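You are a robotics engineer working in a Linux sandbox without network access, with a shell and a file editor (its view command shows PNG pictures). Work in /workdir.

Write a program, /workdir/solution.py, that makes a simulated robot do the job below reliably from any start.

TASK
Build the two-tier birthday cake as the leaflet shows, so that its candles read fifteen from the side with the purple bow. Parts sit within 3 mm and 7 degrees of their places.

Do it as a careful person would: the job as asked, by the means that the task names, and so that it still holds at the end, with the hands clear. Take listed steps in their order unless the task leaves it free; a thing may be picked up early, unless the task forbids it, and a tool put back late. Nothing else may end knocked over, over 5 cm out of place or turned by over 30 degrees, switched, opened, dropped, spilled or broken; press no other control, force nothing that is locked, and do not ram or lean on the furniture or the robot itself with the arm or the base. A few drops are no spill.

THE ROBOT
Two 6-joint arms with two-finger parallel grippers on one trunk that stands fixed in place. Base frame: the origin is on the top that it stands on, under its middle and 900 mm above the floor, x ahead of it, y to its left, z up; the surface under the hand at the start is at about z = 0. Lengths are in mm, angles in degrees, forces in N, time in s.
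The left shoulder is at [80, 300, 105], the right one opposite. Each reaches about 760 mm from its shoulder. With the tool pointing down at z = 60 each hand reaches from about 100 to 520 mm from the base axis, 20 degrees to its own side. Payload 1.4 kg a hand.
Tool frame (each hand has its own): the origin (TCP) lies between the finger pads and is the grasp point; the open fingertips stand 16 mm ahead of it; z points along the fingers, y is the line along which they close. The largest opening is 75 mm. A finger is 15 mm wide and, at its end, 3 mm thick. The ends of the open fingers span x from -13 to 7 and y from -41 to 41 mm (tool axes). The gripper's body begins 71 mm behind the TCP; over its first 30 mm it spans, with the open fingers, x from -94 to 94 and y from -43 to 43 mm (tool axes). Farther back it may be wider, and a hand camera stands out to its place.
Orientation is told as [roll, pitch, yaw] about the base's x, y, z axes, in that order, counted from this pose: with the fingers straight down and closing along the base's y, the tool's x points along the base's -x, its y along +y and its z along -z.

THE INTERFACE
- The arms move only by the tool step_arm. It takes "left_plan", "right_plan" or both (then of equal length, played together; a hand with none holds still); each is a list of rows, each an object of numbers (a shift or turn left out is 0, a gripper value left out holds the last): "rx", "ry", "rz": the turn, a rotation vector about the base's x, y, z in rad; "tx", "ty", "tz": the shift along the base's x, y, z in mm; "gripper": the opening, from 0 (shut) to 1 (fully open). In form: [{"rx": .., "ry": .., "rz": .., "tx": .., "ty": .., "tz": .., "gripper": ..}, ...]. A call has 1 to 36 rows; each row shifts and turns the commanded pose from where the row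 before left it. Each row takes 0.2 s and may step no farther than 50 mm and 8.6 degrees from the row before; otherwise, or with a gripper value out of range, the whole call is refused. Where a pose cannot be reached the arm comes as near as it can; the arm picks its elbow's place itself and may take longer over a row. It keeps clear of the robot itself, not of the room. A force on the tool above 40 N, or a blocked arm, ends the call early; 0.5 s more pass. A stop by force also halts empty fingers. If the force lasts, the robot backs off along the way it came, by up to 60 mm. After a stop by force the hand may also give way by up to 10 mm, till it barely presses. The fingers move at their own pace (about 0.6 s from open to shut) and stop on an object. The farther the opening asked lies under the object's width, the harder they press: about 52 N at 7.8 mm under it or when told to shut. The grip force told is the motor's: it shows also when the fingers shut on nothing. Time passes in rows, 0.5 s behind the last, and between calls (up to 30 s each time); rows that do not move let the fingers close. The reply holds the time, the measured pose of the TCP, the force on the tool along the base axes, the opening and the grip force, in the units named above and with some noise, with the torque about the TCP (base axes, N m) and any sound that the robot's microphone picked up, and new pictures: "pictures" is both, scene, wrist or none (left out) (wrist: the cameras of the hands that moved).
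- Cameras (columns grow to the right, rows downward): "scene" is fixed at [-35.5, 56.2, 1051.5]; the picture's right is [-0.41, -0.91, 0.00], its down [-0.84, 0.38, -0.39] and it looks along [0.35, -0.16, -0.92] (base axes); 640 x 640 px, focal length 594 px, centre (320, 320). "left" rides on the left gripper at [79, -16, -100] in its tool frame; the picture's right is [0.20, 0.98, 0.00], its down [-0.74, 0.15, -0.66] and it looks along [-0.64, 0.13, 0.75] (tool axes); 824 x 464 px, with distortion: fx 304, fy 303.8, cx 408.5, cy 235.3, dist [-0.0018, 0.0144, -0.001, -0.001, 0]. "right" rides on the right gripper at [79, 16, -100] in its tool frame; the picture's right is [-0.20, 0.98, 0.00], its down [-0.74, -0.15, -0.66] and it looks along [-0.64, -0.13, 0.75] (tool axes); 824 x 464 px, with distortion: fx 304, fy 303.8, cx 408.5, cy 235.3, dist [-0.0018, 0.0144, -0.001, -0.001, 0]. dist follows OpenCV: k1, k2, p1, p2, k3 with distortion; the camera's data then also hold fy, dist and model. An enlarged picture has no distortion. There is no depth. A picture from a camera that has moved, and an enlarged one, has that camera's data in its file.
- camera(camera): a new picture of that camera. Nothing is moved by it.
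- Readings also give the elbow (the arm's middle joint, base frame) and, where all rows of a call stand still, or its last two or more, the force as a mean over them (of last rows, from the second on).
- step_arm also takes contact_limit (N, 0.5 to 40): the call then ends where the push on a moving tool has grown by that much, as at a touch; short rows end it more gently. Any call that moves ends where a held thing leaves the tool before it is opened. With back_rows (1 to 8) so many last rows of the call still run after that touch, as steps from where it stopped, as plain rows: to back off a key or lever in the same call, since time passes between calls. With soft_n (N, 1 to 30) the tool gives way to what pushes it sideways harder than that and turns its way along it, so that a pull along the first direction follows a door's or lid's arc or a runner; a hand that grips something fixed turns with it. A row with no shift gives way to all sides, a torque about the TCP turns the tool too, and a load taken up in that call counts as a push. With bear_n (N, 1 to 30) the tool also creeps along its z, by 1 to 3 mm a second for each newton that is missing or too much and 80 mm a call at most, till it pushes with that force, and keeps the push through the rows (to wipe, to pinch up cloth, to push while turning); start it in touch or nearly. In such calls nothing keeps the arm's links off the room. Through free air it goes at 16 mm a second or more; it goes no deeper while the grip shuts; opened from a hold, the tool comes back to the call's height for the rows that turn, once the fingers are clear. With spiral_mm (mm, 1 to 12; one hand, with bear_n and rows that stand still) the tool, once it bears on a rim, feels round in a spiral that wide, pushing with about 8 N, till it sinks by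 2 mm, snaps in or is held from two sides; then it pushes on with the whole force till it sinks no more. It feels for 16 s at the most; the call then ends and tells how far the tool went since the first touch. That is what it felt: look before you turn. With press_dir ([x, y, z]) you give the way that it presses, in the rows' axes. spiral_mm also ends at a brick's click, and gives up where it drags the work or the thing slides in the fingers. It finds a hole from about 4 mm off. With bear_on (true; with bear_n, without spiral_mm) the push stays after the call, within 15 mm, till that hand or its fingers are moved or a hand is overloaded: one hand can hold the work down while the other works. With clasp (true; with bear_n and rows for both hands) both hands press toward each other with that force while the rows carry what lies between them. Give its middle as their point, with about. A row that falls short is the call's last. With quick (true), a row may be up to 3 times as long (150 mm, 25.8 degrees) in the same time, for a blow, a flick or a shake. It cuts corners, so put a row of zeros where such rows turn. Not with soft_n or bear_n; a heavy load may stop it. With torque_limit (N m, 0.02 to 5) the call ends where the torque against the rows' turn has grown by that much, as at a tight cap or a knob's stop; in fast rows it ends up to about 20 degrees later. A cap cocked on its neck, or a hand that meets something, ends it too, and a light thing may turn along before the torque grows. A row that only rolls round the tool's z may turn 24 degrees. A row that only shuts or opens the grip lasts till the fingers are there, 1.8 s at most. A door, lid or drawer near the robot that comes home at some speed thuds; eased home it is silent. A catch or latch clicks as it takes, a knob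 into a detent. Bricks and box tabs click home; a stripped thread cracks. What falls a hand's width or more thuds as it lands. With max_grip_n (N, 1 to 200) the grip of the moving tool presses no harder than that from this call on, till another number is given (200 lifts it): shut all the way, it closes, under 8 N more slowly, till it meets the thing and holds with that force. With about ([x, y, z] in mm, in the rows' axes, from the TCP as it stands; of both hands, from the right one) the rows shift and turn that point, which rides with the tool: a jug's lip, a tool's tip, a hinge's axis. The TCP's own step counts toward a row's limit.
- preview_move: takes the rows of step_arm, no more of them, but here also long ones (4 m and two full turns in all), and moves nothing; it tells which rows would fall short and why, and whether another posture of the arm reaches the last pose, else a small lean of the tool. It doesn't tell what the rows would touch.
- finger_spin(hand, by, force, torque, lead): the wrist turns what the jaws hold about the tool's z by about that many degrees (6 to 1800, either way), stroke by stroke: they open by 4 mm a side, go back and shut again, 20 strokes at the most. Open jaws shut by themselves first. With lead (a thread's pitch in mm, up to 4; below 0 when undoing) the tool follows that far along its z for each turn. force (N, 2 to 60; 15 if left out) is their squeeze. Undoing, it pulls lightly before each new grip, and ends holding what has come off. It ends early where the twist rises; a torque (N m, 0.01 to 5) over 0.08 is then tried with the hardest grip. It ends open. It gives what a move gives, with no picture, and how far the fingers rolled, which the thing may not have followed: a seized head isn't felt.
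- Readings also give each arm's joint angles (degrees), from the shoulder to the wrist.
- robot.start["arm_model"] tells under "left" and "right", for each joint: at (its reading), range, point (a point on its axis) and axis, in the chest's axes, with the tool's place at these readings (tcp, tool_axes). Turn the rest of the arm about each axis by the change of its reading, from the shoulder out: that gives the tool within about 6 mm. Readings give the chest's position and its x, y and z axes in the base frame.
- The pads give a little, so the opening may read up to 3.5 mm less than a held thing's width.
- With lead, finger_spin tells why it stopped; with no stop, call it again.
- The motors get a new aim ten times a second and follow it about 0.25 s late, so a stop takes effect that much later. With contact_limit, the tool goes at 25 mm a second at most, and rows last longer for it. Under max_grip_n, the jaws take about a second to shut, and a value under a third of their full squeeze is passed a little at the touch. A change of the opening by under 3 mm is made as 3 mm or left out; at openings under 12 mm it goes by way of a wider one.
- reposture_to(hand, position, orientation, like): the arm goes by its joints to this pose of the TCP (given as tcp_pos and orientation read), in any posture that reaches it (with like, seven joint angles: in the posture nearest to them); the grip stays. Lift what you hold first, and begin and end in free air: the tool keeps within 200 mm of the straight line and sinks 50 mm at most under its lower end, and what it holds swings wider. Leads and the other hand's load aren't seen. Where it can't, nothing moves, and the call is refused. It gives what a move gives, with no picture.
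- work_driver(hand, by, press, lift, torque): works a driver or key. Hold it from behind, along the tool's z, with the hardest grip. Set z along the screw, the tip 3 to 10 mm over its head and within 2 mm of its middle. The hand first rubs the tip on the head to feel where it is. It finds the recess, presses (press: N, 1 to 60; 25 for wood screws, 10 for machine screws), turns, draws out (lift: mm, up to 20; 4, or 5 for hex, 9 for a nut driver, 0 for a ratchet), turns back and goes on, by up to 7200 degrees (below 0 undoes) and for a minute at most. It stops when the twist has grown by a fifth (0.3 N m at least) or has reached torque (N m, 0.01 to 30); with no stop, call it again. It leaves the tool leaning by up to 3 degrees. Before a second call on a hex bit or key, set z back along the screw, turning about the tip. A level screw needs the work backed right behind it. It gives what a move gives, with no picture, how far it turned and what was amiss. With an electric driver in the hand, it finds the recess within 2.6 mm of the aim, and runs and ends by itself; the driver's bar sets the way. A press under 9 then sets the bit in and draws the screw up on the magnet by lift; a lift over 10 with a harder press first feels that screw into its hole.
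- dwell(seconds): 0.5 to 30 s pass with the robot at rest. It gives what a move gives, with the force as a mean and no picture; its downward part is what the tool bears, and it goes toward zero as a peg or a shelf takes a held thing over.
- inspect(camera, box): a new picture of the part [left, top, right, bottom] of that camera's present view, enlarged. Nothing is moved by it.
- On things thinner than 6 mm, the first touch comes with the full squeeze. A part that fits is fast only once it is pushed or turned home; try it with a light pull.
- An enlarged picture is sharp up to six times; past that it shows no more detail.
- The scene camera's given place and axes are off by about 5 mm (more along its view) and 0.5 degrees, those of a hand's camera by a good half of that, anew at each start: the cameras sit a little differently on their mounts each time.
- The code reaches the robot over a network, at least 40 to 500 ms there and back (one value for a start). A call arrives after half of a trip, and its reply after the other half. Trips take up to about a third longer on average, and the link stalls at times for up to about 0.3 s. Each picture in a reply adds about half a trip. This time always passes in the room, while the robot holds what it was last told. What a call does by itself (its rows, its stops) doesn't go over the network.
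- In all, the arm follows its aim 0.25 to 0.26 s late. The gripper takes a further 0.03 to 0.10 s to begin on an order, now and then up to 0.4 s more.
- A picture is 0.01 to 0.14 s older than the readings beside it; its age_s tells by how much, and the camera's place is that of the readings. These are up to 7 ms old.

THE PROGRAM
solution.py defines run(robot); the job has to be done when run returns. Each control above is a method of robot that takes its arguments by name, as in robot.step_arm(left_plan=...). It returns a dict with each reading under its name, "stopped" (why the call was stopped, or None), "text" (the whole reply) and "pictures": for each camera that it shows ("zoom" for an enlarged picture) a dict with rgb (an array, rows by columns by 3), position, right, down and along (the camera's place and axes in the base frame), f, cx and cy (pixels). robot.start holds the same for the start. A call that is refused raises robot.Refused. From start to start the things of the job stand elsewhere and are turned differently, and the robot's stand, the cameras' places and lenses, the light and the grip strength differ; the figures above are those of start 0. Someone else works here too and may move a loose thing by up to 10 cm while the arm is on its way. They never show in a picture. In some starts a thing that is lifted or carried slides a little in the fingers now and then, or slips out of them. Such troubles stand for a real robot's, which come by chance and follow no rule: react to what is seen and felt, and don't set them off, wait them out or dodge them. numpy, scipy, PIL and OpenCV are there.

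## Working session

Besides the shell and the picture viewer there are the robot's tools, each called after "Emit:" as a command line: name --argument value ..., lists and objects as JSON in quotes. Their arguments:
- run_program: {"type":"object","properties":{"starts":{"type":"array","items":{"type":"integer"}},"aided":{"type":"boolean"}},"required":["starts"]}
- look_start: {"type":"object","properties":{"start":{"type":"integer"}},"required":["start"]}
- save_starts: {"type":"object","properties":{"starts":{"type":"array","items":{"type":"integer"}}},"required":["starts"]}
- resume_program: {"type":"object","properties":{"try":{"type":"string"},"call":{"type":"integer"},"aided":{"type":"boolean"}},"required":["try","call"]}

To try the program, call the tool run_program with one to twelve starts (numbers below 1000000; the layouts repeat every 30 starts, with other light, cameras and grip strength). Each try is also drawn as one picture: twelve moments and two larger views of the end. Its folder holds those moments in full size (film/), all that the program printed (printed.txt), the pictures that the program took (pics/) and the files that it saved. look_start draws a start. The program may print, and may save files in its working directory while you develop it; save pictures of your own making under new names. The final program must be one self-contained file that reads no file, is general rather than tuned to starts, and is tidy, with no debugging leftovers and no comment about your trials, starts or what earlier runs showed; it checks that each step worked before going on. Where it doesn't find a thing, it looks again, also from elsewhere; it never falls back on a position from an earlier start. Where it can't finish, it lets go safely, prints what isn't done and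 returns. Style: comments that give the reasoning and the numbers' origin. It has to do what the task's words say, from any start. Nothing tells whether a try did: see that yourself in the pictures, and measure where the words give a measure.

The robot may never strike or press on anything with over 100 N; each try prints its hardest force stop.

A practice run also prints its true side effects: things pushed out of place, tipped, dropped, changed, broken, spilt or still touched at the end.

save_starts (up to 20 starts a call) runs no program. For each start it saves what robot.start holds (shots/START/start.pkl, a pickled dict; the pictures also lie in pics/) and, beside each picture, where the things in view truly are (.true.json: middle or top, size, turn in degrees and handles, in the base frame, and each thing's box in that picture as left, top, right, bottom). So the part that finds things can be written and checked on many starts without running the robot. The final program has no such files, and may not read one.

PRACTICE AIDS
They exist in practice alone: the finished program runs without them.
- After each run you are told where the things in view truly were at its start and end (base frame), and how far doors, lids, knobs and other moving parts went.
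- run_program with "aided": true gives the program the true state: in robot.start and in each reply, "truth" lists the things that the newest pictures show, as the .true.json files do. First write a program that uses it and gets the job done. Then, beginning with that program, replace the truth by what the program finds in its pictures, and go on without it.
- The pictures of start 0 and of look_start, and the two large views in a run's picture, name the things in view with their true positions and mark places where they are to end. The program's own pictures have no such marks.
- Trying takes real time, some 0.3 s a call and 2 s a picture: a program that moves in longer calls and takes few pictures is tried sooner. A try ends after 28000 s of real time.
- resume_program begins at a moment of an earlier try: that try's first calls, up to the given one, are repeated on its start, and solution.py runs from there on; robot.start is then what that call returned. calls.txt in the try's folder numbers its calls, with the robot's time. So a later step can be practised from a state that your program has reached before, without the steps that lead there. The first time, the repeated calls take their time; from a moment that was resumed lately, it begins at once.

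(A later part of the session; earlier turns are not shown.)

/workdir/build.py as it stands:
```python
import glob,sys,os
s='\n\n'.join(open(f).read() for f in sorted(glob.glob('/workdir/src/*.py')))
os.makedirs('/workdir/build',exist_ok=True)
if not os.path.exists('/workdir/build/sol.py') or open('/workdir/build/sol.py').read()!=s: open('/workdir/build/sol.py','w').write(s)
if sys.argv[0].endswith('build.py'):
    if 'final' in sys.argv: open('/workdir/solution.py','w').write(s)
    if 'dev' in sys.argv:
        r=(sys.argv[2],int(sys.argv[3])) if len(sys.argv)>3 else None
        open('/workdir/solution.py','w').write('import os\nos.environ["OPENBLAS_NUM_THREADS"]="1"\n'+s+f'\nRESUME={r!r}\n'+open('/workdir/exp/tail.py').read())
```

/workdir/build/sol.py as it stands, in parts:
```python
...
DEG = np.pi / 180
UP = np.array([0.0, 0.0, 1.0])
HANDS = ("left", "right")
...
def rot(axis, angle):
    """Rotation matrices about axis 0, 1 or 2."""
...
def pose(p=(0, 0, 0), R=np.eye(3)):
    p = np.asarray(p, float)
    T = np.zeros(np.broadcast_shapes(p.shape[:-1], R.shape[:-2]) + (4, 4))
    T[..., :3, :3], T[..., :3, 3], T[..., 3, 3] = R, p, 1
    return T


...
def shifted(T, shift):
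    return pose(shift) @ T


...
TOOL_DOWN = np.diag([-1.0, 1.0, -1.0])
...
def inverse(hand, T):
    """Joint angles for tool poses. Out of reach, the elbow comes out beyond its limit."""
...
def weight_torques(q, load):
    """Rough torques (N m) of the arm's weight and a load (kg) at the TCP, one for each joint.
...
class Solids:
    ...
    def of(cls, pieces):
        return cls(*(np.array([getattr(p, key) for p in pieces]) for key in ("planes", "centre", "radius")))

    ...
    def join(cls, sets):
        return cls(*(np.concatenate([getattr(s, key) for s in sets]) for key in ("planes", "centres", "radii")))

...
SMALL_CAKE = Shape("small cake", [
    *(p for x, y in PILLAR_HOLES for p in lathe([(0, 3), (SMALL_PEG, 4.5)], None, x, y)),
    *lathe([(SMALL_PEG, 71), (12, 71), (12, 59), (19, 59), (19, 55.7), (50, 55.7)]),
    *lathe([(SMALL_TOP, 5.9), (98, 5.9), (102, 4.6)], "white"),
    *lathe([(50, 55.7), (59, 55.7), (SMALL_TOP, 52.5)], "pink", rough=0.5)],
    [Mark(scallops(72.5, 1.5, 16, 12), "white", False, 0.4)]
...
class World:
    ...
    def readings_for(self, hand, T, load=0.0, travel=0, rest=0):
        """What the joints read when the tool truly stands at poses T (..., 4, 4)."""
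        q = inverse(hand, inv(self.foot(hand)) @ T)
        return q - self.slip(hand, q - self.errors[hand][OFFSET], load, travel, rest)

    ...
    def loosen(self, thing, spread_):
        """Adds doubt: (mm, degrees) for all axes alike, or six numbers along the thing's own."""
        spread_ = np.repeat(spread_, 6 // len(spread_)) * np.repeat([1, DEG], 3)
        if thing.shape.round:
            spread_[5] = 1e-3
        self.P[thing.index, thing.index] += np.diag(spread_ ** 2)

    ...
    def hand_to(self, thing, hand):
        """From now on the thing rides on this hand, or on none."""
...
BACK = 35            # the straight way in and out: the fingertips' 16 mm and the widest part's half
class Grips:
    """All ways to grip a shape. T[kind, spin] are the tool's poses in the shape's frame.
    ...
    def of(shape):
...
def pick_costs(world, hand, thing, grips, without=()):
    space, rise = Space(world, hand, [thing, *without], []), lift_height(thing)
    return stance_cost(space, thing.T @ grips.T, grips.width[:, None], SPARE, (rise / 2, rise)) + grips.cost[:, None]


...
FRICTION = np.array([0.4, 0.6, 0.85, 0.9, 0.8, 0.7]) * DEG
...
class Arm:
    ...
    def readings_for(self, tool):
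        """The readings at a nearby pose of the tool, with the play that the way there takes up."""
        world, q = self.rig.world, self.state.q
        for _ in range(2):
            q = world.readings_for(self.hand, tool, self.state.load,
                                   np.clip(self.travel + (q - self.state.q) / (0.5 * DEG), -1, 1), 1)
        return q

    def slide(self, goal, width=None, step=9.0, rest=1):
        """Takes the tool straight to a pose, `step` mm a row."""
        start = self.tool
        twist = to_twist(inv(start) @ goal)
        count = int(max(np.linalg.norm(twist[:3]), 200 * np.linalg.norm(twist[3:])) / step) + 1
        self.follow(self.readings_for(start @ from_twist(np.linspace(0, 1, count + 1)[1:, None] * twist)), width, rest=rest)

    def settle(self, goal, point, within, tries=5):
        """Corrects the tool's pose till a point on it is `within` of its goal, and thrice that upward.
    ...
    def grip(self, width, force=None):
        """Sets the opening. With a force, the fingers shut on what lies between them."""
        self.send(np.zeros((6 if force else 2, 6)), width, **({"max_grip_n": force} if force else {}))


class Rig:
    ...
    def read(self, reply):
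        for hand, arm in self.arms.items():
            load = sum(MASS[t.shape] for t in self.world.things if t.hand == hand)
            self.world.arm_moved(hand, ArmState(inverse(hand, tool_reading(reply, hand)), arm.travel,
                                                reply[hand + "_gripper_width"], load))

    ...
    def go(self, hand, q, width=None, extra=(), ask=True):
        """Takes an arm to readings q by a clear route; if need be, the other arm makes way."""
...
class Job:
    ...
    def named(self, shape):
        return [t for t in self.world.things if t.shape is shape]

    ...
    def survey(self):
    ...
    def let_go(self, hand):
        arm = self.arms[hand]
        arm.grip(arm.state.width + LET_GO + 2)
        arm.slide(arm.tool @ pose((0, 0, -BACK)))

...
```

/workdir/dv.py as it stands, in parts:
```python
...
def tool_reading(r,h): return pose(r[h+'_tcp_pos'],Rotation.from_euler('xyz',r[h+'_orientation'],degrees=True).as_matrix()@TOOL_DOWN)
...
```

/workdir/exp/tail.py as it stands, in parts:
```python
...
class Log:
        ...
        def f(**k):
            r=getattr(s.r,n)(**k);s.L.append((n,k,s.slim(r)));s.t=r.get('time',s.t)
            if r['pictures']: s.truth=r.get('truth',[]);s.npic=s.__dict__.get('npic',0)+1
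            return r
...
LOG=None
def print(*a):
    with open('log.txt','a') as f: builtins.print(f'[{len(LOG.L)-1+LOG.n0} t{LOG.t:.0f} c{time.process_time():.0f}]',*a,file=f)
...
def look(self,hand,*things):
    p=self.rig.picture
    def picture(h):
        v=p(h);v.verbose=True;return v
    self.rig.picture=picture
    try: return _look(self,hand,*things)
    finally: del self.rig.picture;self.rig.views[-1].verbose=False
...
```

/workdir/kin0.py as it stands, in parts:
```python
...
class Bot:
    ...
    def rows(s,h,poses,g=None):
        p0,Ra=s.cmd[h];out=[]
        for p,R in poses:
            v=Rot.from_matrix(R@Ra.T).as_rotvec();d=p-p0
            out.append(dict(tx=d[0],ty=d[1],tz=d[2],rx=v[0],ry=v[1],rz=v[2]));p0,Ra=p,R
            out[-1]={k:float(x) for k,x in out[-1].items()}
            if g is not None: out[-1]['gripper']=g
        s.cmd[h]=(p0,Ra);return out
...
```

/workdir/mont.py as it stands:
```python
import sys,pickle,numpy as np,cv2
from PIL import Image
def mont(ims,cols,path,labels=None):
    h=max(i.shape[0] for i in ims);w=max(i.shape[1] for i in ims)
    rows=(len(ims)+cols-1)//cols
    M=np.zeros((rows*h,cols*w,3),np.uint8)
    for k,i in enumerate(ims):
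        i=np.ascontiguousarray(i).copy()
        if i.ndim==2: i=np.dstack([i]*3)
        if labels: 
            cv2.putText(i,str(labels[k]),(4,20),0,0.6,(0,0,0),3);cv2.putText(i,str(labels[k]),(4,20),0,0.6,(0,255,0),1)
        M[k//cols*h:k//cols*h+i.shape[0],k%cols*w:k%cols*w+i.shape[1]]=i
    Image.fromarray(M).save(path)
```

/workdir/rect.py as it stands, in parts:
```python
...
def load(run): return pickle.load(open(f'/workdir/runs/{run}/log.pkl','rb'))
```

```bash
cd /workdir && python3 - <<'E'
p='build.py';s=open(p).read()
s=s.replace("""        r=(sys.argv[2],int(sys.argv[3])) if len(sys.argv)>3 else None
""","""        a=[x for x in sys.argv[2:] if not x.endswith('.py')];r=(a[0],int(a[1])) if a else None
        x=''.join(open(f).read() for f in sys.argv[2:] if f.endswith('.py'))
""").replace("open('/workdir/exp/tail.py').read())","open('/workdir/exp/tail.py').read()+x)")
open(p,'w').write(s)
E
cat > exp/x1.py <<'E'

def _run(robot):
    s=int(os.getcwd().split('start')[-1]);force,over={0:(3,8),1:(4,14),32:(5,20),5:(6,28),6:(7,36),9:(8.5,0),10:(11,0),11:(16,0),12:(0,12),18:(0,25)}[s]
    job=Job(robot);job.survey();w=job.world;sm=job.named(SMALL_CAKE)[0];rig=job.rig
    def rd(tag,h):
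        r=LOG.L[-1][2];print(tag,r[h+'_tcp_pos'],r[h+'_force'],r.get(h+'_mean force'),r[h+'_gripper_width'],r[h+'_finger_force'],[ (t['centre'],t['tilt']) for t in r.get('truth',[]) if 'small' in t['name']])
    def poke(T,over):
        h='right';arm=job.arms[h];tool=pose(T[:3,3]+(0,0,16),rot(2,0.5)@rot(1,-0.3)@TOOL_DOWN)
        rig.go(h,w.readings_for(h,shifted(tool,40*UP)),0);arm.slide(shifted(tool,6*UP),rest=3);rd('above',h)
        arm.slide(shifted(tool,-over*UP),step=3,rest=5);rd('pressed',h);arm.slide(shifted(tool,40*UP));job.look(h,sm)
    if force:
        g=Grips.of(SMALL_CAKE);c=pick_costs(w,'right',sm,g)+1.2*(1+g.T[...,2,2]);k=np.unravel_index(c.argmin(),c.shape);grip=g.T[k];arm=job.arms['right'];h='right'
        print('force',force,'lean',np.arccos(-grip[2,2])/DEG)
        tool=lambda b: sm.T@grip@pose((0,0,-b))
        rig.go(h,w.readings_for(h,tool(BACK)),26)
        for b in (17,0): job.look(h,sm);arm.slide(tool(b),26);arm.settle(tool(b),np.zeros(3),1.3,3)
        job.look(h,sm);rd('before',h)
        for i in range(2): arm.grip(0,force);rd('gripped',h)
        T0=arm.tool;w.hand_to(sm,h);w.loosen(sm,(1.5,4))
        arm.slide(shifted(T0,45*UP),step=5,rest=3);job.look(h,sm);rd('lifted',h)
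        arm.slide(shifted(T0,65*UP),step=3,rest=4);rd('up',h);arm.slide(shifted(T0,45*UP),step=3,rest=4);rd('down',h)
        arm.slide(shifted(T0,(0,90,50)),step=15,rest=3);w.loosen(sm,(1.5,4));job.look(h,sm);rd('side',h)
        arm.slide(shifted(T0,45*UP),step=15,rest=3);w.loosen(sm,(1.5,4));job.look(h,sm);rd('back',h)
        LOG.dwell(seconds=20);job.look(h,sm);rd('dwelt',h)
        arm.slide(T0,step=4);w.hand_to(sm,None);job.let_go(h);w.loosen(sm,(3,5));job.look(h,sm);rd('end',h)
        arm.slide(shifted(T0,60*UP));job.look(h,sm)
        if over: poke(job.cake.T@pose((55,-55,80)),over)
    else: poke(sm.T@pose((0,38,62)),over)
E
python3 build.py dev exp/x1.py
```

```text
(no output)
```

Emit:
run_program --starts '[0,1,32,5,6,9,10,11,12,18]' --aided true

```text
start 0: the program ran to its end; ended at 146 s after 60 calls; force stops 0; side effects: none; picture: runs/012_start0/film.png
truly, at the start (base frame, mm): large pink cake middle [272.0, -93.0, 40.0], turned -89.0 degrees; white cake pillar middle [551.0, 284.0, 57.0], turned -131.0 degrees; white cake pillar middle [569.0, 174.0, 47.0], turned -32.0 degrees; white cake pillar middle [561.0, 84.0, 18.0], turned -80.0 degrees; white cake pillar middle [329.0, 113.0, 57.0], turned -135.0 degrees; red rose pick middle [416.0, 313.0, 21.0], turned -92.0 degrees; red rose pick middle [426.0, 209.0, 21.0], turned 84.0 degrees; yellow rose pick middle [492.0, 58.0, 11.0], turned 77.0 degrees; yellow rose pick middle [438.0, -5.0, 11.0], turned 163.0 degrees; small pink cake middle [335.0, -387.0, 73.0], turned -91.0 degrees; purple one candle middle [191.0, -321.0, 44.0], turned -91.0 degrees; gold crown topper middle [114.0, -428.0, 14.0], turned -47.0 degrees; water bottle cap middle [382.0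, 362.0, 7.0], turned -90.0 degrees; dark trimmings board middle [418.0, 205.0, 22.0], turned -90.0 degrees; leaflet middle [548.0, -170.0, 133.0], turned -90.0 degrees; dark tier board middle [290.0, -407.0, 15.0], turned -91.0 degrees
truly, at the end (base frame, mm): large pink cake middle [272.0, -93.0, 40.0], turned -89.0 degrees; white cake pillar middle [551.0, 284.0, 57.0], turned -131.0 degrees; white cake pillar middle [569.0, 174.0, 47.0], turned -32.0 degrees; white cake pillar middle [561.0, 84.0, 18.0], turned -80.0 degrees; white cake pillar middle [329.0, 113.0, 57.0], turned -135.0 degrees; red rose pick middle [416.0, 313.0, 21.0], turned -92.0 degrees; red rose pick middle [426.0, 209.0, 21.0], turned 84.0 degrees; yellow rose pick middle [492.0, 58.0, 11.0], turned 77.0 degrees; yellow rose pick middle [438.0, -5.0, 11.0], turned 163.0 degrees; small pink cake middle [331.0, -385.0, 73.0], turned -94.0 degrees; purple one candle middle [191.0, -321.0, 44.0], turned -91.0 degrees; purple five candle middle [190.0, -396.0, 44.0], turned -91.0 degrees; gold crown topper middle [114.0, -428.0, 14.0], turned -47.0 degrees; dark tier board middle [290.0, -407.0, 15.0], turned -91.0 degrees; leaflet middle [548.0, -170.0, 133.0], turned -90.0 degrees; purple mug middle [621.0, -581.0, 46.0], turned -1.0 degrees
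^^^^^^^^^^^^^^^^^^^^^^
  File "solution.py", line 1538, in send
    raise Setback(f"the {self.hand} arm stopped: {reply['stopped'] or 'out of reach'}")
<run_path>.Setback: the right arm stopped: stopped in row 12 (right hand): the held thing left the tool; the commanded pose is now the measured one

start 1: the program ran to its end; ended at 162 s after 61 calls; force stops 0; side effects: none; picture: runs/012_start1/film.png
truly, at the start (base frame, mm): large pink cake middle [291.0, 61.0, 40.0], turned -93.0 degrees; white cake pillar middle [602.0, 355.0, 12.0], turned -116.0 degrees; white cake pillar middle [552.0, 425.0, 20.0], turned 95.0 degrees; white cake pillar middle [285.0, 214.0, 47.0], turned -101.0 degrees; white cake pillar middle [427.0, 289.0, 57.0], turned 25.0 degrees; red rose pick middle [667.0, 291.0, 11.0], turned -38.0 degrees; red rose pick middle [520.0, 175.0, 14.0], turned 21.0 degrees; yellow rose pick middle [438.0, 268.0, 32.0], turned 166.0 degrees; yellow rose pick middle [364.0, 479.0, 36.0], turned 100.0 degrees; small pink cake middle [316.0, -252.0, 73.0], turned -86.0 degrees; purple one candle middle [167.0, -199.0, 44.0], turned -86.0 degrees; purple five candle middle [172.0, -273.0, 44.0], turned -86.0 degrees; gold crown topper middle [239.0, -127.0, 19.0], turned -6.0 degrees; dark trimmings board middle [418.0, 355.0, 22.0], turned -90.0 degrees; dark tier board middle [273.0, -276.0, 15.0], turned -86.0 degrees; purple mug middle [612.0, -367.0, 46.0], turned -25.0 degrees
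truly, at the end (base frame, mm): large pink cake middle [291.0, 61.0, 40.0], turned -93.0 degrees; white cake pillar middle [602.0, 355.0, 12.0], turned -116.0 degrees; white cake pillar middle [552.0, 425.0, 20.0], turned 95.0 degrees; white cake pillar middle [285.0, 214.0, 47.0], turned -101.0 degrees; white cake pillar middle [427.0, 289.0, 57.0], turned 25.0 degrees; red rose pick middle [667.0, 291.0, 11.0], turned -38.0 degrees; red rose pick middle [520.0, 175.0, 14.0], turned 21.0 degrees; yellow rose pick middle [438.0, 268.0, 32.0], turned 166.0 degrees; yellow rose pick middle [364.0, 479.0, 36.0], turned 100.0 degrees; small pink cake middle [312.0, -253.0, 73.0], turned -90.0 degrees; purple one candle middle [167.0, -199.0, 44.0], turned -86.0 degrees; purple five candle middle [172.0, -273.0, 44.0], turned -86.0 degrees; gold crown topper middle [239.0, -127.0, 19.0], turned -6.0 degrees; dark tier board middle [273.0, -276.0, 15.0], turned -86.0 degrees; purple mug middle [612.0, -367.0, 46.0], turned -25.0 degrees; leaflet middle [558.0, -14.0, 133.0], turned -90.0 degrees
^^^^^^^^^^^^^^^^^^^^^^^
  File "solution.py", line 1538, in send
    raise Setback(f"the {self.hand} arm stopped: {reply['stopped'] or 'out of reach'}")
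<run_path>.Setback: the right arm stopped: stopped in row 2 (right hand): the held thing left the tool; the commanded pose is now the measured one

start 32: the program ran to its end; ended at 160 s after 60 calls; force stops 0; side effects: none; picture: runs/012_start32/film.png
truly, at the start (base frame, mm): large pink cake middle [291.0, 67.0, 40.0], turned -93.0 degrees; white cake pillar middle [281.0, 465.0, 57.0], turned 78.0 degrees; white cake pillar middle [430.0, 311.0, 57.0], turned 127.0 degrees; white cake pillar middle [487.0, 495.0, 47.0], turned 133.0 degrees; white cake pillar middle [542.0, 298.0, 57.0], turned 41.0 degrees; red rose pick middle [157.0, 327.0, 22.0], turned -138.0 degrees; red rose pick middle [407.0, 377.0, 21.0], turned -144.0 degrees; yellow rose pick middle [182.0, 232.0, 22.0], turned -95.0 degrees; yellow rose pick middle [514.0, 370.0, 34.0], turned -43.0 degrees; small pink cake middle [317.0, -202.0, 73.0], turned -84.0 degrees; purple one candle middle [166.0, -153.0, 44.0], turned -84.0 degrees; purple five candle middle [173.0, -227.0, 44.0], turned -84.0 degrees; gold crown topper middle [127.0, -101.0, 35.0], turned 34.0 degrees; dark tier board middle [274.0, -226.0, 15.0], turned -84.0 degrees; water bottle cap middle [382.0, 512.0, 7.0], turned -90.0 degrees; purple mug middle [616.0, -341.0, 46.0], turned -20.0 degrees
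truly, at the end (base frame, mm): large pink cake middle [291.0, 67.0, 40.0], turned -93.0 degrees; white cake pillar middle [281.0, 465.0, 57.0], turned 78.0 degrees; white cake pillar middle [430.0, 311.0, 57.0], turned 127.0 degrees; white cake pillar middle [487.0, 495.0, 47.0], turned 133.0 degrees; white cake pillar middle [542.0, 298.0, 57.0], turned 41.0 degrees; red rose pick middle [157.0, 327.0, 22.0], turned -138.0 degrees; red rose pick middle [407.0, 377.0, 21.0], turned -144.0 degrees; yellow rose pick middle [182.0, 232.0, 22.0], turned -95.0 degrees; yellow rose pick middle [514.0, 370.0, 34.0], turned -43.0 degrees; small pink cake middle [308.0, -201.0, 73.0], turned -71.0 degrees; purple one candle middle [166.0, -153.0, 44.0], turned -84.0 degrees; gold crown topper middle [127.0, -101.0, 35.0], turned 34.0 degrees; dark tier board middle [274.0, -226.0, 15.0], turned -84.0 degrees; leaflet middle [555.0, -35.0, 133.0], turned -91.0 degrees; purple mug middle [616.0, -341.0, 46.0], turned -20.0 degrees; water bottle cap middle [382.0, 512.0, 7.0], turned -90.0 degrees
^^^^^^^^^^^^^^^^^^^^^^
  File "solution.py", line 1538, in send
    raise Setback(f"the {self.hand} arm stopped: {reply['stopped'] or 'out of reach'}")
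<run_path>.Setback: the right arm stopped: stopped in row 12 (right hand): the held thing left the tool; the commanded pose is now the measured one

start 5: the program ran to its end; ended at 203 s after 79 calls; force stops 0; side effects: party cake broken; picture: runs/012_start5/film.png
truly, at the start (base frame, mm): large pink cake middle [293.0, -148.0, 40.0], turned -171.0 degrees; white cake pillar middle [536.0, 62.0, 57.0], turned 28.0 degrees; white cake pillar middle [521.0, 260.0, 57.0], turned 57.0 degrees; white cake pillar middle [558.0, 155.0, 20.0], turned -75.0 degrees; white cake pillar middle [409.0, 189.0, 33.0], turned -93.0 degrees; red rose pick middle [315.0, 292.0, 17.0], turned -162.0 degrees; red rose pick middle [431.0, -8.0, 22.0], turned 18.0 degrees; yellow rose pick middle [262.0, 41.0, 22.0], turned 24.0 degrees; yellow rose pick middle [199.0, 197.0, 15.0], turned -11.0 degrees; small pink cake middle [325.0, -463.0, 73.0], turned -95.0 degrees; purple five candle middle [180.0, -460.0, 44.0], turned -95.0 degrees; gold crown topper middle [303.0, -581.0, 45.0], turned 60.0 degrees; water bottle cap middle [382.0, 312.0, 7.0], turned -90.0 degrees; leaflet middle [547.0, -210.0, 133.0], turned -89.0 degrees; dark trimmings board middle [418.0, 155.0, 22.0], turned -90.0 degrees; dark tier board middle [279.0, -479.0, 15.0], turned -95.0 degrees
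truly, at the end (base frame, mm): large pink cake middle [293.0, -148.0, 36.0], turned -171.0 degrees; white cake pillar middle [536.0, 62.0, 57.0], turned 28.0 degrees; white cake pillar middle [521.0, 260.0, 57.0], turned 57.0 degrees; white cake pillar middle [558.0, 155.0, 20.0], turned -75.0 degrees; white cake pillar middle [409.0, 189.0, 33.0], turned -93.0 degrees; red rose pick middle [315.0, 292.0, 17.0], turned -162.0 degrees; red rose pick middle [431.0, -8.0, 22.0], turned 18.0 degrees; yellow rose pick middle [262.0, 41.0, 22.0], turned 24.0 degrees; yellow rose pick middle [199.0, 197.0, 15.0], turned -11.0 degrees; small pink cake middle [324.0, -464.0, 73.0], turned -98.0 degrees; purple one candle middle [186.0, -386.0, 44.0], turned -95.0 degrees; purple five candle middle [180.0, -460.0, 44.0], turned -95.0 degrees; gold crown topper middle [303.0, -581.0, 45.0], turned 60.0 degrees; dark tier board middle [279.0, -479.0, 15.0], turned -95.0 degrees; leaflet middle [547.0, -210.0, 133.0], turned -89.0 degrees; water bottle cap middle [382.0, 312.0, 7.0], turned -90.0 degrees

start 6: the program ran to its end; ended at 229 s after 81 calls; force stops 0; side effects: party cake broken; picture: runs/012_start6/film.png
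truly, at the start (base frame, mm): large pink cake middle [276.0, -161.0, 40.0], turned -97.0 degrees; white cake pillar middle [394.0, 110.0, 57.0], turned -23.0 degrees; white cake pillar middle [441.0, 200.0, 57.0], turned 151.0 degrees; white cake pillar middle [396.0, 167.0, 57.0], turned -106.0 degrees; white cake pillar middle [296.0, 162.0, 57.0], turned -159.0 degrees; red rose pick middle [614.0, 60.0, 11.0], turned -56.0 degrees; red rose pick middle [336.0, -36.0, 11.0], turned -20.0 degrees; yellow rose pick middle [547.0, 269.0, 21.0], turned 164.0 degrees; yellow rose pick middle [307.0, 24.0, 17.0], turned -38.0 degrees; small pink cake middle [338.0, -425.0, 73.0], turned -90.0 degrees; purple one candle middle [193.0, -361.0, 44.0], turned -90.0 degrees; purple five candle middle [193.0, -435.0, 44.0], turned -90.0 degrees; gold crown topper middle [181.0, -572.0, 45.0], turned 11.0 degrees; water bottle cap middle [382.0, 312.0, 7.0], turned -90.0 degrees; leaflet middle [548.0, -220.0, 133.0], turned -90.0 degrees; dark trimmings board middle [418.0, 155.0, 22.0], turned -90.0 degrees
truly, at the end (base frame, mm): large pink cake middle [276.0, -161.0, 33.0], turned -97.0 degrees; white cake pillar middle [394.0, 110.0, 57.0], turned -23.0 degrees; white cake pillar middle [441.0, 200.0, 57.0], turned 151.0 degrees; white cake pillar middle [396.0, 167.0, 57.0], turned -106.0 degrees; white cake pillar middle [296.0, 162.0, 57.0], turned -159.0 degrees; red rose pick middle [614.0, 60.0, 11.0], turned -56.0 degrees; red rose pick middle [336.0, -36.0, 11.0], turned -20.0 degrees; yellow rose pick middle [547.0, 269.0, 21.0], turned 164.0 degrees; yellow rose pick middle [307.0, 24.0, 17.0], turned -38.0 degrees; small pink cake middle [337.0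, -427.0, 73.0], turned -90.0 degrees; purple one candle middle [193.0, -361.0, 44.0], turned -90.0 degrees; purple five candle middle [193.0, -435.0, 44.0], turned -90.0 degrees; gold crown topper middle [181.0, -572.0, 45.0], turned 11.0 degrees; dark tier board middle [293.0, -445.0, 15.0], turned -90.0 degrees; leaflet middle [548.0, -220.0, 133.0], turned -90.0 degrees; water bottle cap middle [382.0, 312.0, 7.0], turned -90.0 degrees

start 9: the program ran to its end; ended at 186 s after 74 calls; force stops 0; side effects: none; picture: runs/012_start9/film.png
truly, at the start (base frame, mm): large pink cake middle [276.0, 32.0, 40.0], turned -87.0 degrees; white cake pillar middle [519.0, 498.0, 12.0], turned 1.0 degrees; white cake pillar middle [329.0, 321.0, 57.0], turned 160.0 degrees; white cake pillar middle [325.0, 198.0, 57.0], turned -78.0 degrees; white cake pillar middle [403.0, 272.0, 57.0], turned 147.0 degrees; red rose pick middle [300.0, 460.0, 22.0], turned -106.0 degrees; red rose pick middle [516.0, 380.0, 35.0], turned 37.0 degrees; yellow rose pick middle [255.0, 254.0, 22.0], turned 64.0 degrees; yellow rose pick middle [406.0, 393.0, 21.0], turned 57.0 degrees; small pink cake middle [317.0, -294.0, 73.0], turned -87.0 degrees; purple one candle middle [168.0, -235.0, 44.0], turned -87.0 degrees; purple five candle middle [171.0, -310.0, 44.0], turned -87.0 degrees; gold crown topper middle [194.0, -154.0, 14.0], turned -179.0 degrees; dark trimmings board middle [418.0, 305.0, 22.0], turned -90.0 degrees; dark tier board middle [272.0, -315.0, 15.0], turned -87.0 degrees; water bottle cap middle [382.0, 462.0, 7.0], turned -90.0 degrees
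truly, at the end (base frame, mm): large pink cake middle [276.0, 32.0, 40.0], turned -87.0 degrees; white cake pillar middle [519.0, 498.0, 12.0], turned 1.0 degrees; white cake pillar middle [329.0, 321.0, 57.0], turned 160.0 degrees; white cake pillar middle [325.0, 198.0, 57.0], turned -78.0 degrees; white cake pillar middle [403.0, 272.0, 57.0], turned 147.0 degrees; red rose pick middle [300.0, 460.0, 22.0], turned -106.0 degrees; red rose pick middle [516.0, 380.0, 35.0], turned 37.0 degrees; yellow rose pick middle [255.0, 254.0, 22.0], turned 64.0 degrees; yellow rose pick middle [406.0, 393.0, 21.0], turned 57.0 degrees; small pink cake middle [316.0, -294.0, 73.0], turned -86.0 degrees; purple one candle middle [168.0, -235.0, 44.0], turned -87.0 degrees; purple five candle middle [171.0, -310.0, 44.0], turned -87.0 degrees; gold crown topper middle [194.0, -154.0, 14.0], turned -179.0 degrees; dark tier board middle [272.0, -315.0, 15.0], turned -87.0 degrees; leaflet middle [543.0, -57.0, 133.0], turned -90.0 degrees; purple mug middle [646.0, -407.0, 46.0], turned -28.0 degrees

start 10: the program ran to its end; ended at 194 s after 74 calls; force stops 0; side effects: none; picture: runs/012_start10/film.png
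truly, at the start (base frame, mm): large pink cake middle [283.0, -143.0, 40.0], turned -91.0 degrees; white cake pillar middle [322.0, 282.0, 57.0], turned -163.0 degrees; white cake pillar middle [426.0, 272.0, 21.0], turned 6.0 degrees; white cake pillar middle [284.0, 265.0, 20.0], turned -46.0 degrees; white cake pillar middle [388.0, 78.0, 57.0], turned -44.0 degrees; red rose pick middle [571.0, 302.0, 11.0], turned 61.0 degrees; red rose pick middle [317.0, 210.0, 34.0], turned 175.0 degrees; yellow rose pick middle [439.0, 315.0, 15.0], turned -160.0 degrees; small pink cake middle [335.0, -439.0, 73.0], turned -90.0 degrees; purple one candle middle [190.0, -373.0, 44.0], turned -90.0 degrees; gold crown topper middle [163.0, -526.0, 45.0], turned -157.0 degrees; water bottle cap middle [381.0, 315.0, 7.0], turned -87.0 degrees; leaflet middle [548.0, -220.0, 133.0], turned -90.0 degrees; dark trimmings board middle [418.0, 155.0, 22.0], turned -90.0 degrees; dark tier board middle [290.0, -458.0, 15.0], turned -90.0 degrees; water bottle middle [678.0, 204.0, 106.0], turned -98.0 degrees
truly, at the end (base frame, mm): large pink cake middle [283.0, -143.0, 40.0], turned -91.0 degrees; white cake pillar middle [322.0, 282.0, 57.0], turned -163.0 degrees; white cake pillar middle [426.0, 272.0, 21.0], turned 6.0 degrees; white cake pillar middle [284.0, 265.0, 20.0], turned -46.0 degrees; white cake pillar middle [388.0, 78.0, 57.0], turned -44.0 degrees; red rose pick middle [571.0, 302.0, 11.0], turned 61.0 degrees; red rose pick middle [317.0, 210.0, 34.0], turned 175.0 degrees; yellow rose pick middle [439.0, 315.0, 15.0], turned -160.0 degrees; yellow rose pick middle [661.0, 126.0, 22.0], turned -72.0 degrees; small pink cake middle [332.0, -438.0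, 73.0], turned -91.0 degrees; purple one candle middle [190.0, -373.0, 44.0], turned -90.0 degrees; purple five candle middle [190.0, -448.0, 44.0], turned -90.0 degrees; gold crown topper middle [163.0, -526.0, 45.0], turned -157.0 degrees; dark tier board middle [290.0, -458.0, 15.0], turned -90.0 degrees; leaflet middle [548.0, -220.0, 133.0], turned -90.0 degrees; purple mug middle [641.0, -575.0, 46.0], turned -36.0 degrees

start 11: the program ran to its end; ended at 187 s after 74 calls; force stops 0; side effects: cake top tier broken; picture: runs/012_start11/film.png
truly, at the start (base frame, mm): large pink cake middle [303.0, -101.0, 40.0], turned -89.0 degrees; white cake pillar middle [556.0, 328.0, 47.0], turned 131.0 degrees; white cake pillar middle [525.0, 74.0, 57.0], turned 17.0 degrees; white cake pillar middle [302.0, 39.0, 42.0], turned -12.0 degrees; white cake pillar middle [376.0, 148.0, 57.0], turned -16.0 degrees; red rose pick middle [308.0, 289.0, 34.0], turned 151.0 degrees; red rose pick middle [430.0, 138.0, 35.0], turned 178.0 degrees; yellow rose pick middle [498.0, 246.0, 21.0], turned 28.0 degrees; yellow rose pick middle [603.0, 179.0, 11.0], turned -178.0 degrees; small pink cake middle [332.0, -368.0, 73.0], turned -91.0 degrees; purple one candle middle [188.0, -302.0, 44.0], turned -91.0 degrees; purple five candle middle [187.0, -376.0, 44.0], turned -91.0 degrees; gold crown topper middle [149.0, -486.0, 45.0], turned 4.0 degrees; water bottle cap middle [382.0, 362.0, 7.0], turned -90.0 degrees; dark trimmings board middle [407.0, 202.0, 22.0], turned -91.0 degrees; dark tier board middle [286.0, -388.0, 15.0], turned -91.0 degrees
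truly, at the end (base frame, mm): large pink cake middle [303.0, -101.0, 40.0], turned -89.0 degrees; white cake pillar middle [556.0, 328.0, 47.0], turned 131.0 degrees; white cake pillar middle [525.0, 74.0, 57.0], turned 17.0 degrees; white cake pillar middle [302.0, 39.0, 42.0], turned -12.0 degrees; white cake pillar middle [376.0, 148.0, 57.0], turned -16.0 degrees; red rose pick middle [308.0, 289.0, 34.0], turned 151.0 degrees; red rose pick middle [430.0, 138.0, 35.0], turned 178.0 degrees; yellow rose pick middle [498.0, 246.0, 21.0], turned 28.0 degrees; yellow rose pick middle [603.0, 179.0, 11.0], turned -178.0 degrees; small pink cake middle [329.0, -369.0, 73.0], turned -89.0 degrees; purple one candle middle [188.0, -302.0, 44.0], turned -91.0 degrees; purple five candle middle [187.0, -376.0, 44.0], turned -91.0 degrees; gold crown topper middle [149.0, -486.0, 45.0], turned 4.0 degrees; dark tier board middle [286.0, -388.0, 15.0], turned -91.0 degrees; leaflet middle [548.0, -172.0, 133.0], turned -89.0 degrees; purple mug middle [602.0, -502.0, 46.0], turned 16.0 degrees

start 12: the program ran to its end; ended at 138 s after 55 calls; force stops 0; side effects: none; picture: runs/012_start12/film.png
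truly, at the start (base frame, mm): large pink cake middle [274.0, -68.0, 40.0], turned -88.0 degrees; white cake pillar middle [569.0, 334.0, 47.0], turned 116.0 degrees; white cake pillar middle [339.0, 393.0, 47.0], turned -161.0 degrees; white cake pillar middle [296.0, 162.0, 27.0], turned 94.0 degrees; white cake pillar middle [384.0, 183.0, 57.0], turned 28.0 degrees; red rose pick middle [420.0, 239.0, 21.0], turned 84.0 degrees; red rose pick middle [149.0, 227.0, 11.0], turned -73.0 degrees; yellow rose pick middle [656.0, 152.0, 11.0], turned 60.0 degrees; yellow rose pick middle [314.0, 190.0, 25.0], turned 87.0 degrees; small pink cake middle [338.0, -325.0, 73.0], turned -90.0 degrees; purple one candle middle [193.0, -261.0, 44.0], turned -90.0 degrees; gold crown topper middle [118.0, -464.0, 14.0], turned -97.0 degrees; dark trimmings board middle [418.0, 255.0, 22.0], turned -90.0 degrees; water bottle cap middle [382.0, 412.0, 7.0], turned -90.0 degrees; dark tier board middle [293.0, -345.0, 15.0], turned -90.0 degrees; leaflet middle [551.0, -138.0, 133.0], turned -89.0 degrees
truly, at the end (base frame, mm): large pink cake middle [274.0, -68.0, 40.0], turned -88.0 degrees; white cake pillar middle [569.0, 334.0, 47.0], turned 116.0 degrees; white cake pillar middle [339.0, 393.0, 47.0], turned -161.0 degrees; white cake pillar middle [296.0, 162.0, 27.0], turned 94.0 degrees; white cake pillar middle [384.0, 183.0, 57.0], turned 28.0 degrees; red rose pick middle [420.0, 239.0, 21.0], turned 84.0 degrees; red rose pick middle [149.0, 227.0, 11.0], turned -73.0 degrees; yellow rose pick middle [656.0, 152.0, 11.0], turned 60.0 degrees; yellow rose pick middle [314.0, 190.0, 25.0], turned 87.0 degrees; small pink cake middle [338.0, -325.0, 73.0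], turned -90.0 degrees; purple one candle middle [193.0, -261.0, 44.0], turned -90.0 degrees; gold crown topper middle [118.0, -464.0, 14.0], turned -97.0 degrees; dark tier board middle [293.0, -345.0, 15.0], turned -90.0 degrees; leaflet middle [551.0, -138.0, 133.0], turned -89.0 degrees; purple mug middle [693.0, -502.0, 46.0], turned 22.0 degrees; water bottle cap middle [382.0, 412.0, 7.0], turned -90.0 degrees

start 18: the program ran to its end; ended at 141 s after 55 calls; force stops 0; side effects: none; picture: runs/012_start18/film.png
truly, at the start (base frame, mm): large pink cake middle [298.0, -30.0, 40.0], turned -178.0 degrees; white cake pillar middle [409.0, 302.0, 33.0], turned 84.0 degrees; white cake pillar middle [465.0, 459.0, 12.0], turned -175.0 degrees; white cake pillar middle [546.0, 153.0, 57.0], turned -2.0 degrees; white cake pillar middle [325.0, 211.0, 57.0], turned -138.0 degrees; red rose pick middle [424.0, 267.0, 25.0], turned -26.0 degrees; red rose pick middle [617.0, 202.0, 11.0], turned -67.0 degrees; yellow rose pick middle [313.0, 265.0, 21.0], turned -63.0 degrees; yellow rose pick middle [433.0, 181.0, 21.0], turned 33.0 degrees; small pink cake middle [320.0, -327.0, 73.0], turned -86.0 degrees; purple one candle middle [171.0, -272.0, 44.0], turned -86.0 degrees; gold crown topper middle [231.0, -460.0, 45.0], turned 40.0 degrees; dark trimmings board middle [418.0, 255.0, 22.0], turned -90.0 degrees; water bottle cap middle [382.0, 412.0, 7.0], turned -90.0 degrees; dark tier board middle [276.0, -350.0, 15.0], turned -86.0 degrees; leaflet middle [554.0, -144.0, 133.0], turned -92.0 degrees
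truly, at the end (base frame, mm): large pink cake middle [298.0, -30.0, 40.0], turned -178.0 degrees; white cake pillar middle [409.0, 302.0, 33.0], turned 84.0 degrees; white cake pillar middle [465.0, 459.0, 12.0], turned -175.0 degrees; white cake pillar middle [546.0, 153.0, 57.0], turned -2.0 degrees; white cake pillar middle [325.0, 211.0, 57.0], turned -138.0 degrees; red rose pick middle [424.0, 267.0, 25.0], turned -26.0 degrees; red rose pick middle [617.0, 202.0, 11.0], turned -67.0 degrees; yellow rose pick middle [313.0, 265.0, 21.0], turned -63.0 degrees; yellow rose pick middle [433.0, 181.0, 21.0], turned 33.0 degrees; small pink cake middle [320.0, -327.0, 72.0], turned -86.0 degrees; purple one candle middle [171.0, -272.0, 44.0], turned -86.0 degrees; purple five candle middle [176.0, -347.0, 44.0], turned -86.0 degrees; dark tier board middle [276.0, -350.0, 15.0], turned -86.0 degrees; purple mug middle [592.0, -440.0, 46.0], turned -22.0 degrees; leaflet middle [554.0, -144.0, 133.0], turned -92.0 degrees; water bottle cap middle [382.0, 412.0, 7.0], turned -90.0 degrees
```

```bash
cd /workdir; for s in 0 1 32 5 6 9 10 11 12 18; do echo == $s; grep -v "^ \|Traceback" runs/012_start$s/log.txt | grep -v "  see\|before\|\] up\|\] down\|back\|^$" | cut -d']' -f2- | cut -c1-140; done
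```

```text
== 0
 force 3 lean 10.000000000000012
 gripped [339.1, -386.3, 111.0] [-0.3, 1.5, 1.6] [-0.92, 0.69, 0.63] 10.8 3.3 [([335.0, -387.0, 73.0], 0)]
 gripped [339.0, -386.3, 111.0] [-1.4, 0.8, -0.2] [-1.08, 0.57, 0.95] 10.8 2.9 [([335.0, -387.0, 73.0], 0)]
== 1
 force 4 lean 10.000000000000012
 gripped [319.2, -252.2, 109.8] [1.8, 1.3, 4.5] [0.2, 0.55, 2.98] 11.0 4.4 [([316.0, -253.0, 73.0], 0)]
 gripped [318.9, -252.5, 109.7] [0.9, -1.1, 4.0] [0.85, -0.19, 4.17] 11.0 3.5 [([316.0, -253.0, 73.0], 0)]
 lifted [315.5, -252.2, 147.2] [-3.6, 0.4, -6.8] [-3.53, -0.04, -7.22] 10.9 3.3 [([311.0, -254.0, 86.0], 2)]
== 32
 force 5 lean 10.000000000000012
 gripped [315.1, -202.6, 110.4] [0.2, 0.5, 2.8] [0.09, 0.8, 2.44] 11.3 4.6 [([317.0, -201.0, 73.0], 0)]
 gripped [314.8, -201.9, 110.0] [-0.5, 1.4, 0.4] [0.07, 0.67, 2.39] 11.3 4.3 [([316.0, -200.0, 73.0], 0)]
== 5
 force 6 lean 10.000000000000012
 gripped [324.5, -454.6, 110.0] [0.6, -0.4, 4.4] [0.34, 0.5, 2.76] 10.7 5.2 [([326.0, -462.0, 73.0], 0)]
 gripped [324.6, -454.6, 110.0] [1.0, 0.0, 2.7] [0.13, 0.6, 3.5] 10.4 3.9 [([326.0, -462.0, 73.0], 0)]
 lifted [321.4, -451.1, 147.2] [-3.5, 2.6, -6.5] [-3.82, 1.94, -7.18] 9.9 3.3 [([322.0, -459.0, 107.0], 1)]
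 side [322.1, -366.5, 155.5] [4.1, -1.7, -3.2] [3.97, -1.91, -2.2] 9.9 4.0 [([324.0, -374.0, 116.0], 1)]
 dwelt [325.6, -457.0, 152.7] [-1.9, 2.2, -5.7] [-2.3, 2.25, -5.56] 9.9 3.9 [([327.0, -465.0, 113.0], 0)]
 end [321.8, -451.8, 143.0] [-0.4, -0.3, -2.5] [-0.83, -0.4, -2.24] 19.0 0.1 [([324.0, -464.0, 73.0], 0)]
 above [248.6, -212.8, 100.7] [2.1, -0.8, 2.1] [1.56, -0.62, 1.86] 0.0 0.1 [([324.0, -464.0, 73.0], 0)]
 pressed [257.5, -207.5, 79.1] [-2.6, -0.9, 16.2] [-2.25, -1.25, 14.32] 0.0 0.1 [([324.0, -464.0, 73.0], 0)]
== 6
 force 7 lean 10.000000000000012
 gripped [339.5, -429.7, 115.3] [0.7, 1.6, 3.5] [0.32, 0.59, 2.56] 10.5 6.3 [([338.0, -425.0, 73.0], 0)]
 gripped [339.2, -429.7, 115.3] [-0.1, 0.2, 4.0] [-0.38, 0.71, 3.03] 10.2 4.3 [([338.0, -425.0, 73.0], 0)]
 lifted [334.7, -426.3, 152.2] [-3.2, 1.6, -6.8] [-3.61, 1.46, -6.89] 10.2 4.8 [([332.0, -423.0, 110.0], 2)]
 side [340.0, -331.6, 159.2] [3.6, -0.3, -3.0] [3.59, -1.36, -2.59] 10.2 4.6 [([337.0, -335.0, 116.0], 2)]
 dwelt [340.9, -431.4, 160.3] [-2.2, 1.2, -6.3] [-1.8, 1.45, -5.23] 10.2 4.0 [([339.0, -428.0, 115.0], 1)]
 end [338.9, -422.1, 149.8] [-0.7, -0.4, -2.2] [-0.73, -0.44, -2.11] 19.2 0.1 [([337.0, -427.0, 73.0], 0)]
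 above [211.0, -197.0, 110.3] [1.3, 0.9, 2.3] [1.39, 1.51, 1.99] 0.6 0.0 [([337.0, -427.0, 73.0], 0)]
 pressed [220.5, -190.7, 82.4] [-0.4, 0.2, 3.5] [-3.61, -1.11, 14.6] 0.6 0.0 [([337.0, -427.0, 73.0], 0)]
== 9
 force 8.5 lean 10.000000000000012
 gripped [320.0, -294.2, 111.2] [-1.1, 0.5, 3.8] [-0.52, 0.29, 2.63] 10.4 6.0 [([317.0, -294.0, 73.0], 0)]
 gripped [320.0, -294.2, 111.2] [-0.1, -0.5, 3.5] [-1.18, 0.03, 3.27] 10.1 4.8 [([317.0, -294.0, 73.0], 0)]
 lifted [316.2, -294.4, 147.3] [-3.9, 0.6, -6.5] [-3.24, 0.66, -6.68] 10.1 5.1 [([311.0, -295.0, 109.0], 2)]
 side [317.6, -199.0, 158.0] [-3.8, -1.6, -7.1] [-3.36, -2.48, -7.14] 10.1 4.9 [([314.0, -205.0, 118.0], 1)]
 dwelt [322.6, -294.0, 150.6] [3.2, 0.8, -3.1] [2.77, 0.35, -3.01] 10.1 3.9 [([318.0, -294.0, 108.0], 1)]
 end [317.4, -286.1, 146.2] [-0.9, -0.6, -2.7] [0.11, -1.3, -2.51] 19.0 0.1 [([316.0, -294.0, 73.0], 0)]
== 10
 force 11 lean 10.000000000000012
 gripped [336.6, -435.1, 108.8] [0.1, 1.1, 3.4] [0.12, 0.66, 2.14] 9.6 7.5 [([334.0, -439.0, 73.0], 0)]
 gripped [336.6, -435.2, 108.8] [0.2, 1.6, 3.8] [0.4, 1.23, 3.64] 9.6 7.5 [([334.0, -439.0, 73.0], 0)]
 lifted [332.3, -432.6, 145.6] [-3.9, 2.8, -7.8] [-4.52, 2.3, -6.99] 9.6 8.2 [([329.0, -437.0, 109.0], 2)]
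 side [333.2, -343.8, 154.9] [3.4, -0.6, -2.8] [3.59, -1.06, -2.11] 9.6 7.1 [([331.0, -348.0, 119.0], 1)]
 dwelt [337.7, -437.3, 153.1] [-2.4, 1.3, -5.5] [-2.55, 1.68, -5.84] 9.6 7.2 [([335.0, -442.0, 117.0], 0)]
 end [330.0, -425.8, 139.6] [-1.2, -0.2, -2.4] [-0.51, -0.69, -2.19] 18.4 0.1 [([332.0, -438.0, 73.0], 0)]
== 11
 force 16 lean 10.000000000000012
 gripped [331.4, -364.7, 112.4] [-1.0, 0.7, 3.6] [-0.04, 0.7, 2.63] 9.4 11.9 [([332.0, -368.0, 73.0], 0)]
 gripped [331.3, -364.9, 112.4] [0.8, 1.3, 3.9] [-0.3, 0.57, 3.48] 7.8 33.2 [([332.0, -368.0, 73.0], 0)]
 lifted [326.5, -362.5, 150.6] [-3.0, 1.3, -7.6] [-3.56, 0.95, -7.05] 5.9 16.3 [([326.0, -366.0, 111.0], 2)]
 side [328.4, -271.7, 157.7] [-2.3, -0.7, -6.7] [-1.29, -0.77, -6.7] 5.9 16.3 [([329.0, -278.0, 118.0], 1)]
 dwelt [331.0, -365.7, 156.7] [-3.0, 1.5, -5.9] [-2.61, 1.09, -5.73] 5.7 15.9 [([331.0, -369.0, 117.0], 0)]
 end [327.6, -358.4, 146.4] [-0.1, -1.2, -2.2] [-0.6, -0.63, -2.45] 14.7 0.0 [([329.0, -369.0, 73.0], 0)]
== 12
 above [355.5, -361.0, 112.4] [0.0, -0.2, 1.6] [-0.19, -0.5, 2.14] 0.0 38.8 [([338.0, -325.0, 73.0], 0)]
 pressed [358.0, -362.3, 98.2] [0.0, -0.5, 5.5] [0.4, -0.89, 6.27] 0.0 39.5 [([338.0, -325.0, 71.0], 0)]
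== 18
 above [322.6, -366.1, 115.5] [-0.8, -0.5, 1.6] [-0.2, -0.43, 1.76] 0.0 40.2 [([320.0, -327.0, 73.0], 0)]
 pressed [325.7, -370.6, 94.7] [-1.1, 1.7, 8.3] [-0.58, 1.24, 9.35] 0.0 40.3 [([320.0, -327.0, 68.0], 0)]
```

```bash
cd /workdir && cat > exp/t21.py <<'E'
import sys;sys.path.insert(0,'/workdir')
from dv import *
from scipy.optimize import least_squares
def series(run,h):
    L=pickle.load(open(f'runs/{run}/log.pkl','rb'));T0=tool_reading(L[0][2],h);p=np.zeros(3);R=np.eye(3);out=[];rows=[]
    for i,(n,k,r) in enumerate(L[1:],1):
        if r['stopped'] or 'out of reach' in r['text']: break
        if h+'_plan' not in k: continue
        for x in k[h+'_plan']:
            p=p+[x.get(c,0) for c in('tx','ty','tz')];R=Rotation.from_rotvec([x.get(c,0) for c in('rx','ry','rz')]).as_matrix()@R;rows.append((p,R))
        out.append((i,len(rows),inverse(h,tool_reading(r,h)),r[h+'_finger_force'],np.array(r[h+'_force'])))
    return T0,np.array([a for a,b in rows]),np.array([b for a,b in rows]),out
def model(x,h,T0,P,Rs,out):
    A=inverse(h,pose(T0[:3,3]+x[:3]+P,Rs@Rotation.from_rotvec(x[3:6]*DEG).as_matrix()@T0[:3,:3]))
    W=weight_torques(A,0);A=A+x[12:18]*DEG*W*[0,1,1,3,3,0]/3+x[18:24]*DEG;f=np.abs(x[6:12])*DEG+np.abs(W)*x[24:30]*DEG/3
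    q=inverse(h,T0);res=[];a=0
    for i,n,qq,g,F in out:
        for j in range(a,n): q=np.clip(q,A[j]-f[j],A[j]+f[j])
        a=n;res.append((qq-q)/DEG);q=qq
    return np.array(res)
if __name__=='__main__':
  for run in sys.argv[1:]:
    for h in HANDS:
        S=series(run,h);x0=np.r_[np.zeros(6),FRICTION/DEG,np.zeros(18)]
        r=least_squares(lambda x:np.r_[model(x,h,*S).ravel(),(x-x0)*np.r_[[.02]*3,[.2]*3,[.1]*6,[.3]*6,[1]*6,[1]*6]],x0,loss='soft_l1',f_scale=.15,diff_step=None,max_nfev=15)
        e=model(r.x,h,*S);print(run,h,len(e),'d',r.x[:6],'f',r.x[6:12],'\n    sag',r.x[12:18],'c',r.x[18:24],'fl',r.x[24:30],'rms',np.sqrt((e**2).mean(0)), 'z0',S[0][:3,3])
E
python3 exp/t21.py 011_start6 011_start0 011_start32 011_start11
```

```text
011_start6 left 174 d [-0.42  0.5   0.04  0.17 -0.01  0.28] f [0.46 0.3  0.65 0.5  0.79 0.72] 
    sag [-0.    0.06  0.11  0.05  0.49  0.  ] c [-0.01 -0.03  0.09 -0.05 -0.02 -0.34] fl [-0.    0.34  0.23  1.71  0.94  0.  ] rms [0.19 0.2  0.34 0.48 0.25 0.27] z0 [397.2 293.6 112.9]
011_start6 right 229 d [ 0.67 -0.13 -0.75 -0.04 -0.03 -0.01] f [ 0.4   0.38 -0.    0.88  0.75  0.67] 
    sag [-0.    0.13  0.08 -0.18  0.34 -0.  ] c [ 0.06 -0.    0.02  0.3   0.01  0.01] fl [-0.    0.38  0.67  0.59  1.2   0.  ] rms [0.22 0.24 0.44 0.47 0.29 0.28] z0 [ 398.3 -294.2  124.7]
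011_start0 left 123 d [ 0.23 -0.43 -0.35  0.09  0.03 -0.07] f [0.33 0.18 0.12 0.92 0.81 0.74] 
    sag [ 0.    0.13 -0.12 -0.03  0.66  0.  ] c [-0.01 -0.02  0.02  0.28 -0.02 -0.01] fl [-0.    0.42  0.56  0.42  0.93  0.  ] rms [0.15 0.23 0.43 0.3  0.18 0.3 ] z0 [397.8 293.9 117.3]
011_start0 right 107 d [-0.38 -0.25 -0.61 -0.12  0.11 -0.04] f [0.38 0.3  0.62 0.93 0.91 0.71] 
    sag [-0.    0.08  0.15 -0.2   0.57 -0.  ] c [-0.01 -0.02 -0.2   0.23  0.    0.19] fl [-0.    0.43  0.16  0.22  0.29  0.  ] rms [0.21 0.18 0.32 0.33 0.27 0.29] z0 [ 398.2 -294.3  125.1]
011_start32 left 126 d [-0.22 -0.37  0.01  0.03 -0.05  0.06] f [ 0.46 -0.35  0.89  0.93  0.7   0.67] 
    sag [ 0.    0.13  0.28  0.01  0.56 -0.  ] c [ 0.   -0.06 -0.13 -0.02 -0.05  0.02] fl [-0.    0.43  0.16  0.43  0.15  0.  ] rms [0.12 0.16 0.23 0.28 0.17 0.2 ] z0 [197.7 521.7 114.1]
011_start32 right 38 d [-0.76 -0.11 -0.32 -0.05  0.12  0.1 ] f [0.4  0.24 0.77 0.79 0.76 0.68] 
    sag [ 0.    0.01 -0.03 -0.11  0.75 -0.  ] c [ 0.04  0.08 -0.06  0.25 -0.07 -0.08] fl [ 0.    0.41  0.09 -0.04  0.1   0.  ] rms [0.14 0.16 0.31 0.34 0.19 0.38] z0 [ 397.2 -295.1  125.2]
011_start11 left 67 d [-0.57 -0.21  0.38  0.13 -0.08 -0.08] f [0.35 0.32 0.05 0.98 0.77 0.67] 
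    sag [-0.    0.04  0.09  0.23  0.64 -0.  ] c [ 0.02 -0.04  0.11 -0.16  0.03  0.11] fl [-0.    0.36  0.57  0.05  0.16  0.  ] rms [0.16 0.22 0.36 0.35 0.24 0.27] z0 [397.3 294.3 116.5]
011_start11 right 53 d [-0.62 -0.51 -0.56  0.22  0.04  0.63] f [0.44 0.42 0.78 0.87 0.83 0.59] 
    sag [-0.   -0.07 -0.01 -0.1   0.25 -0.  ] c [ 0.05  0.14 -0.04  0.18 -0.09 -0.68] fl [-0.    0.21  0.11  0.03  0.16  0.  ] rms [0.35 0.16 0.24 0.25 0.23 0.29] z0 [ 398. -295.  125.]
```

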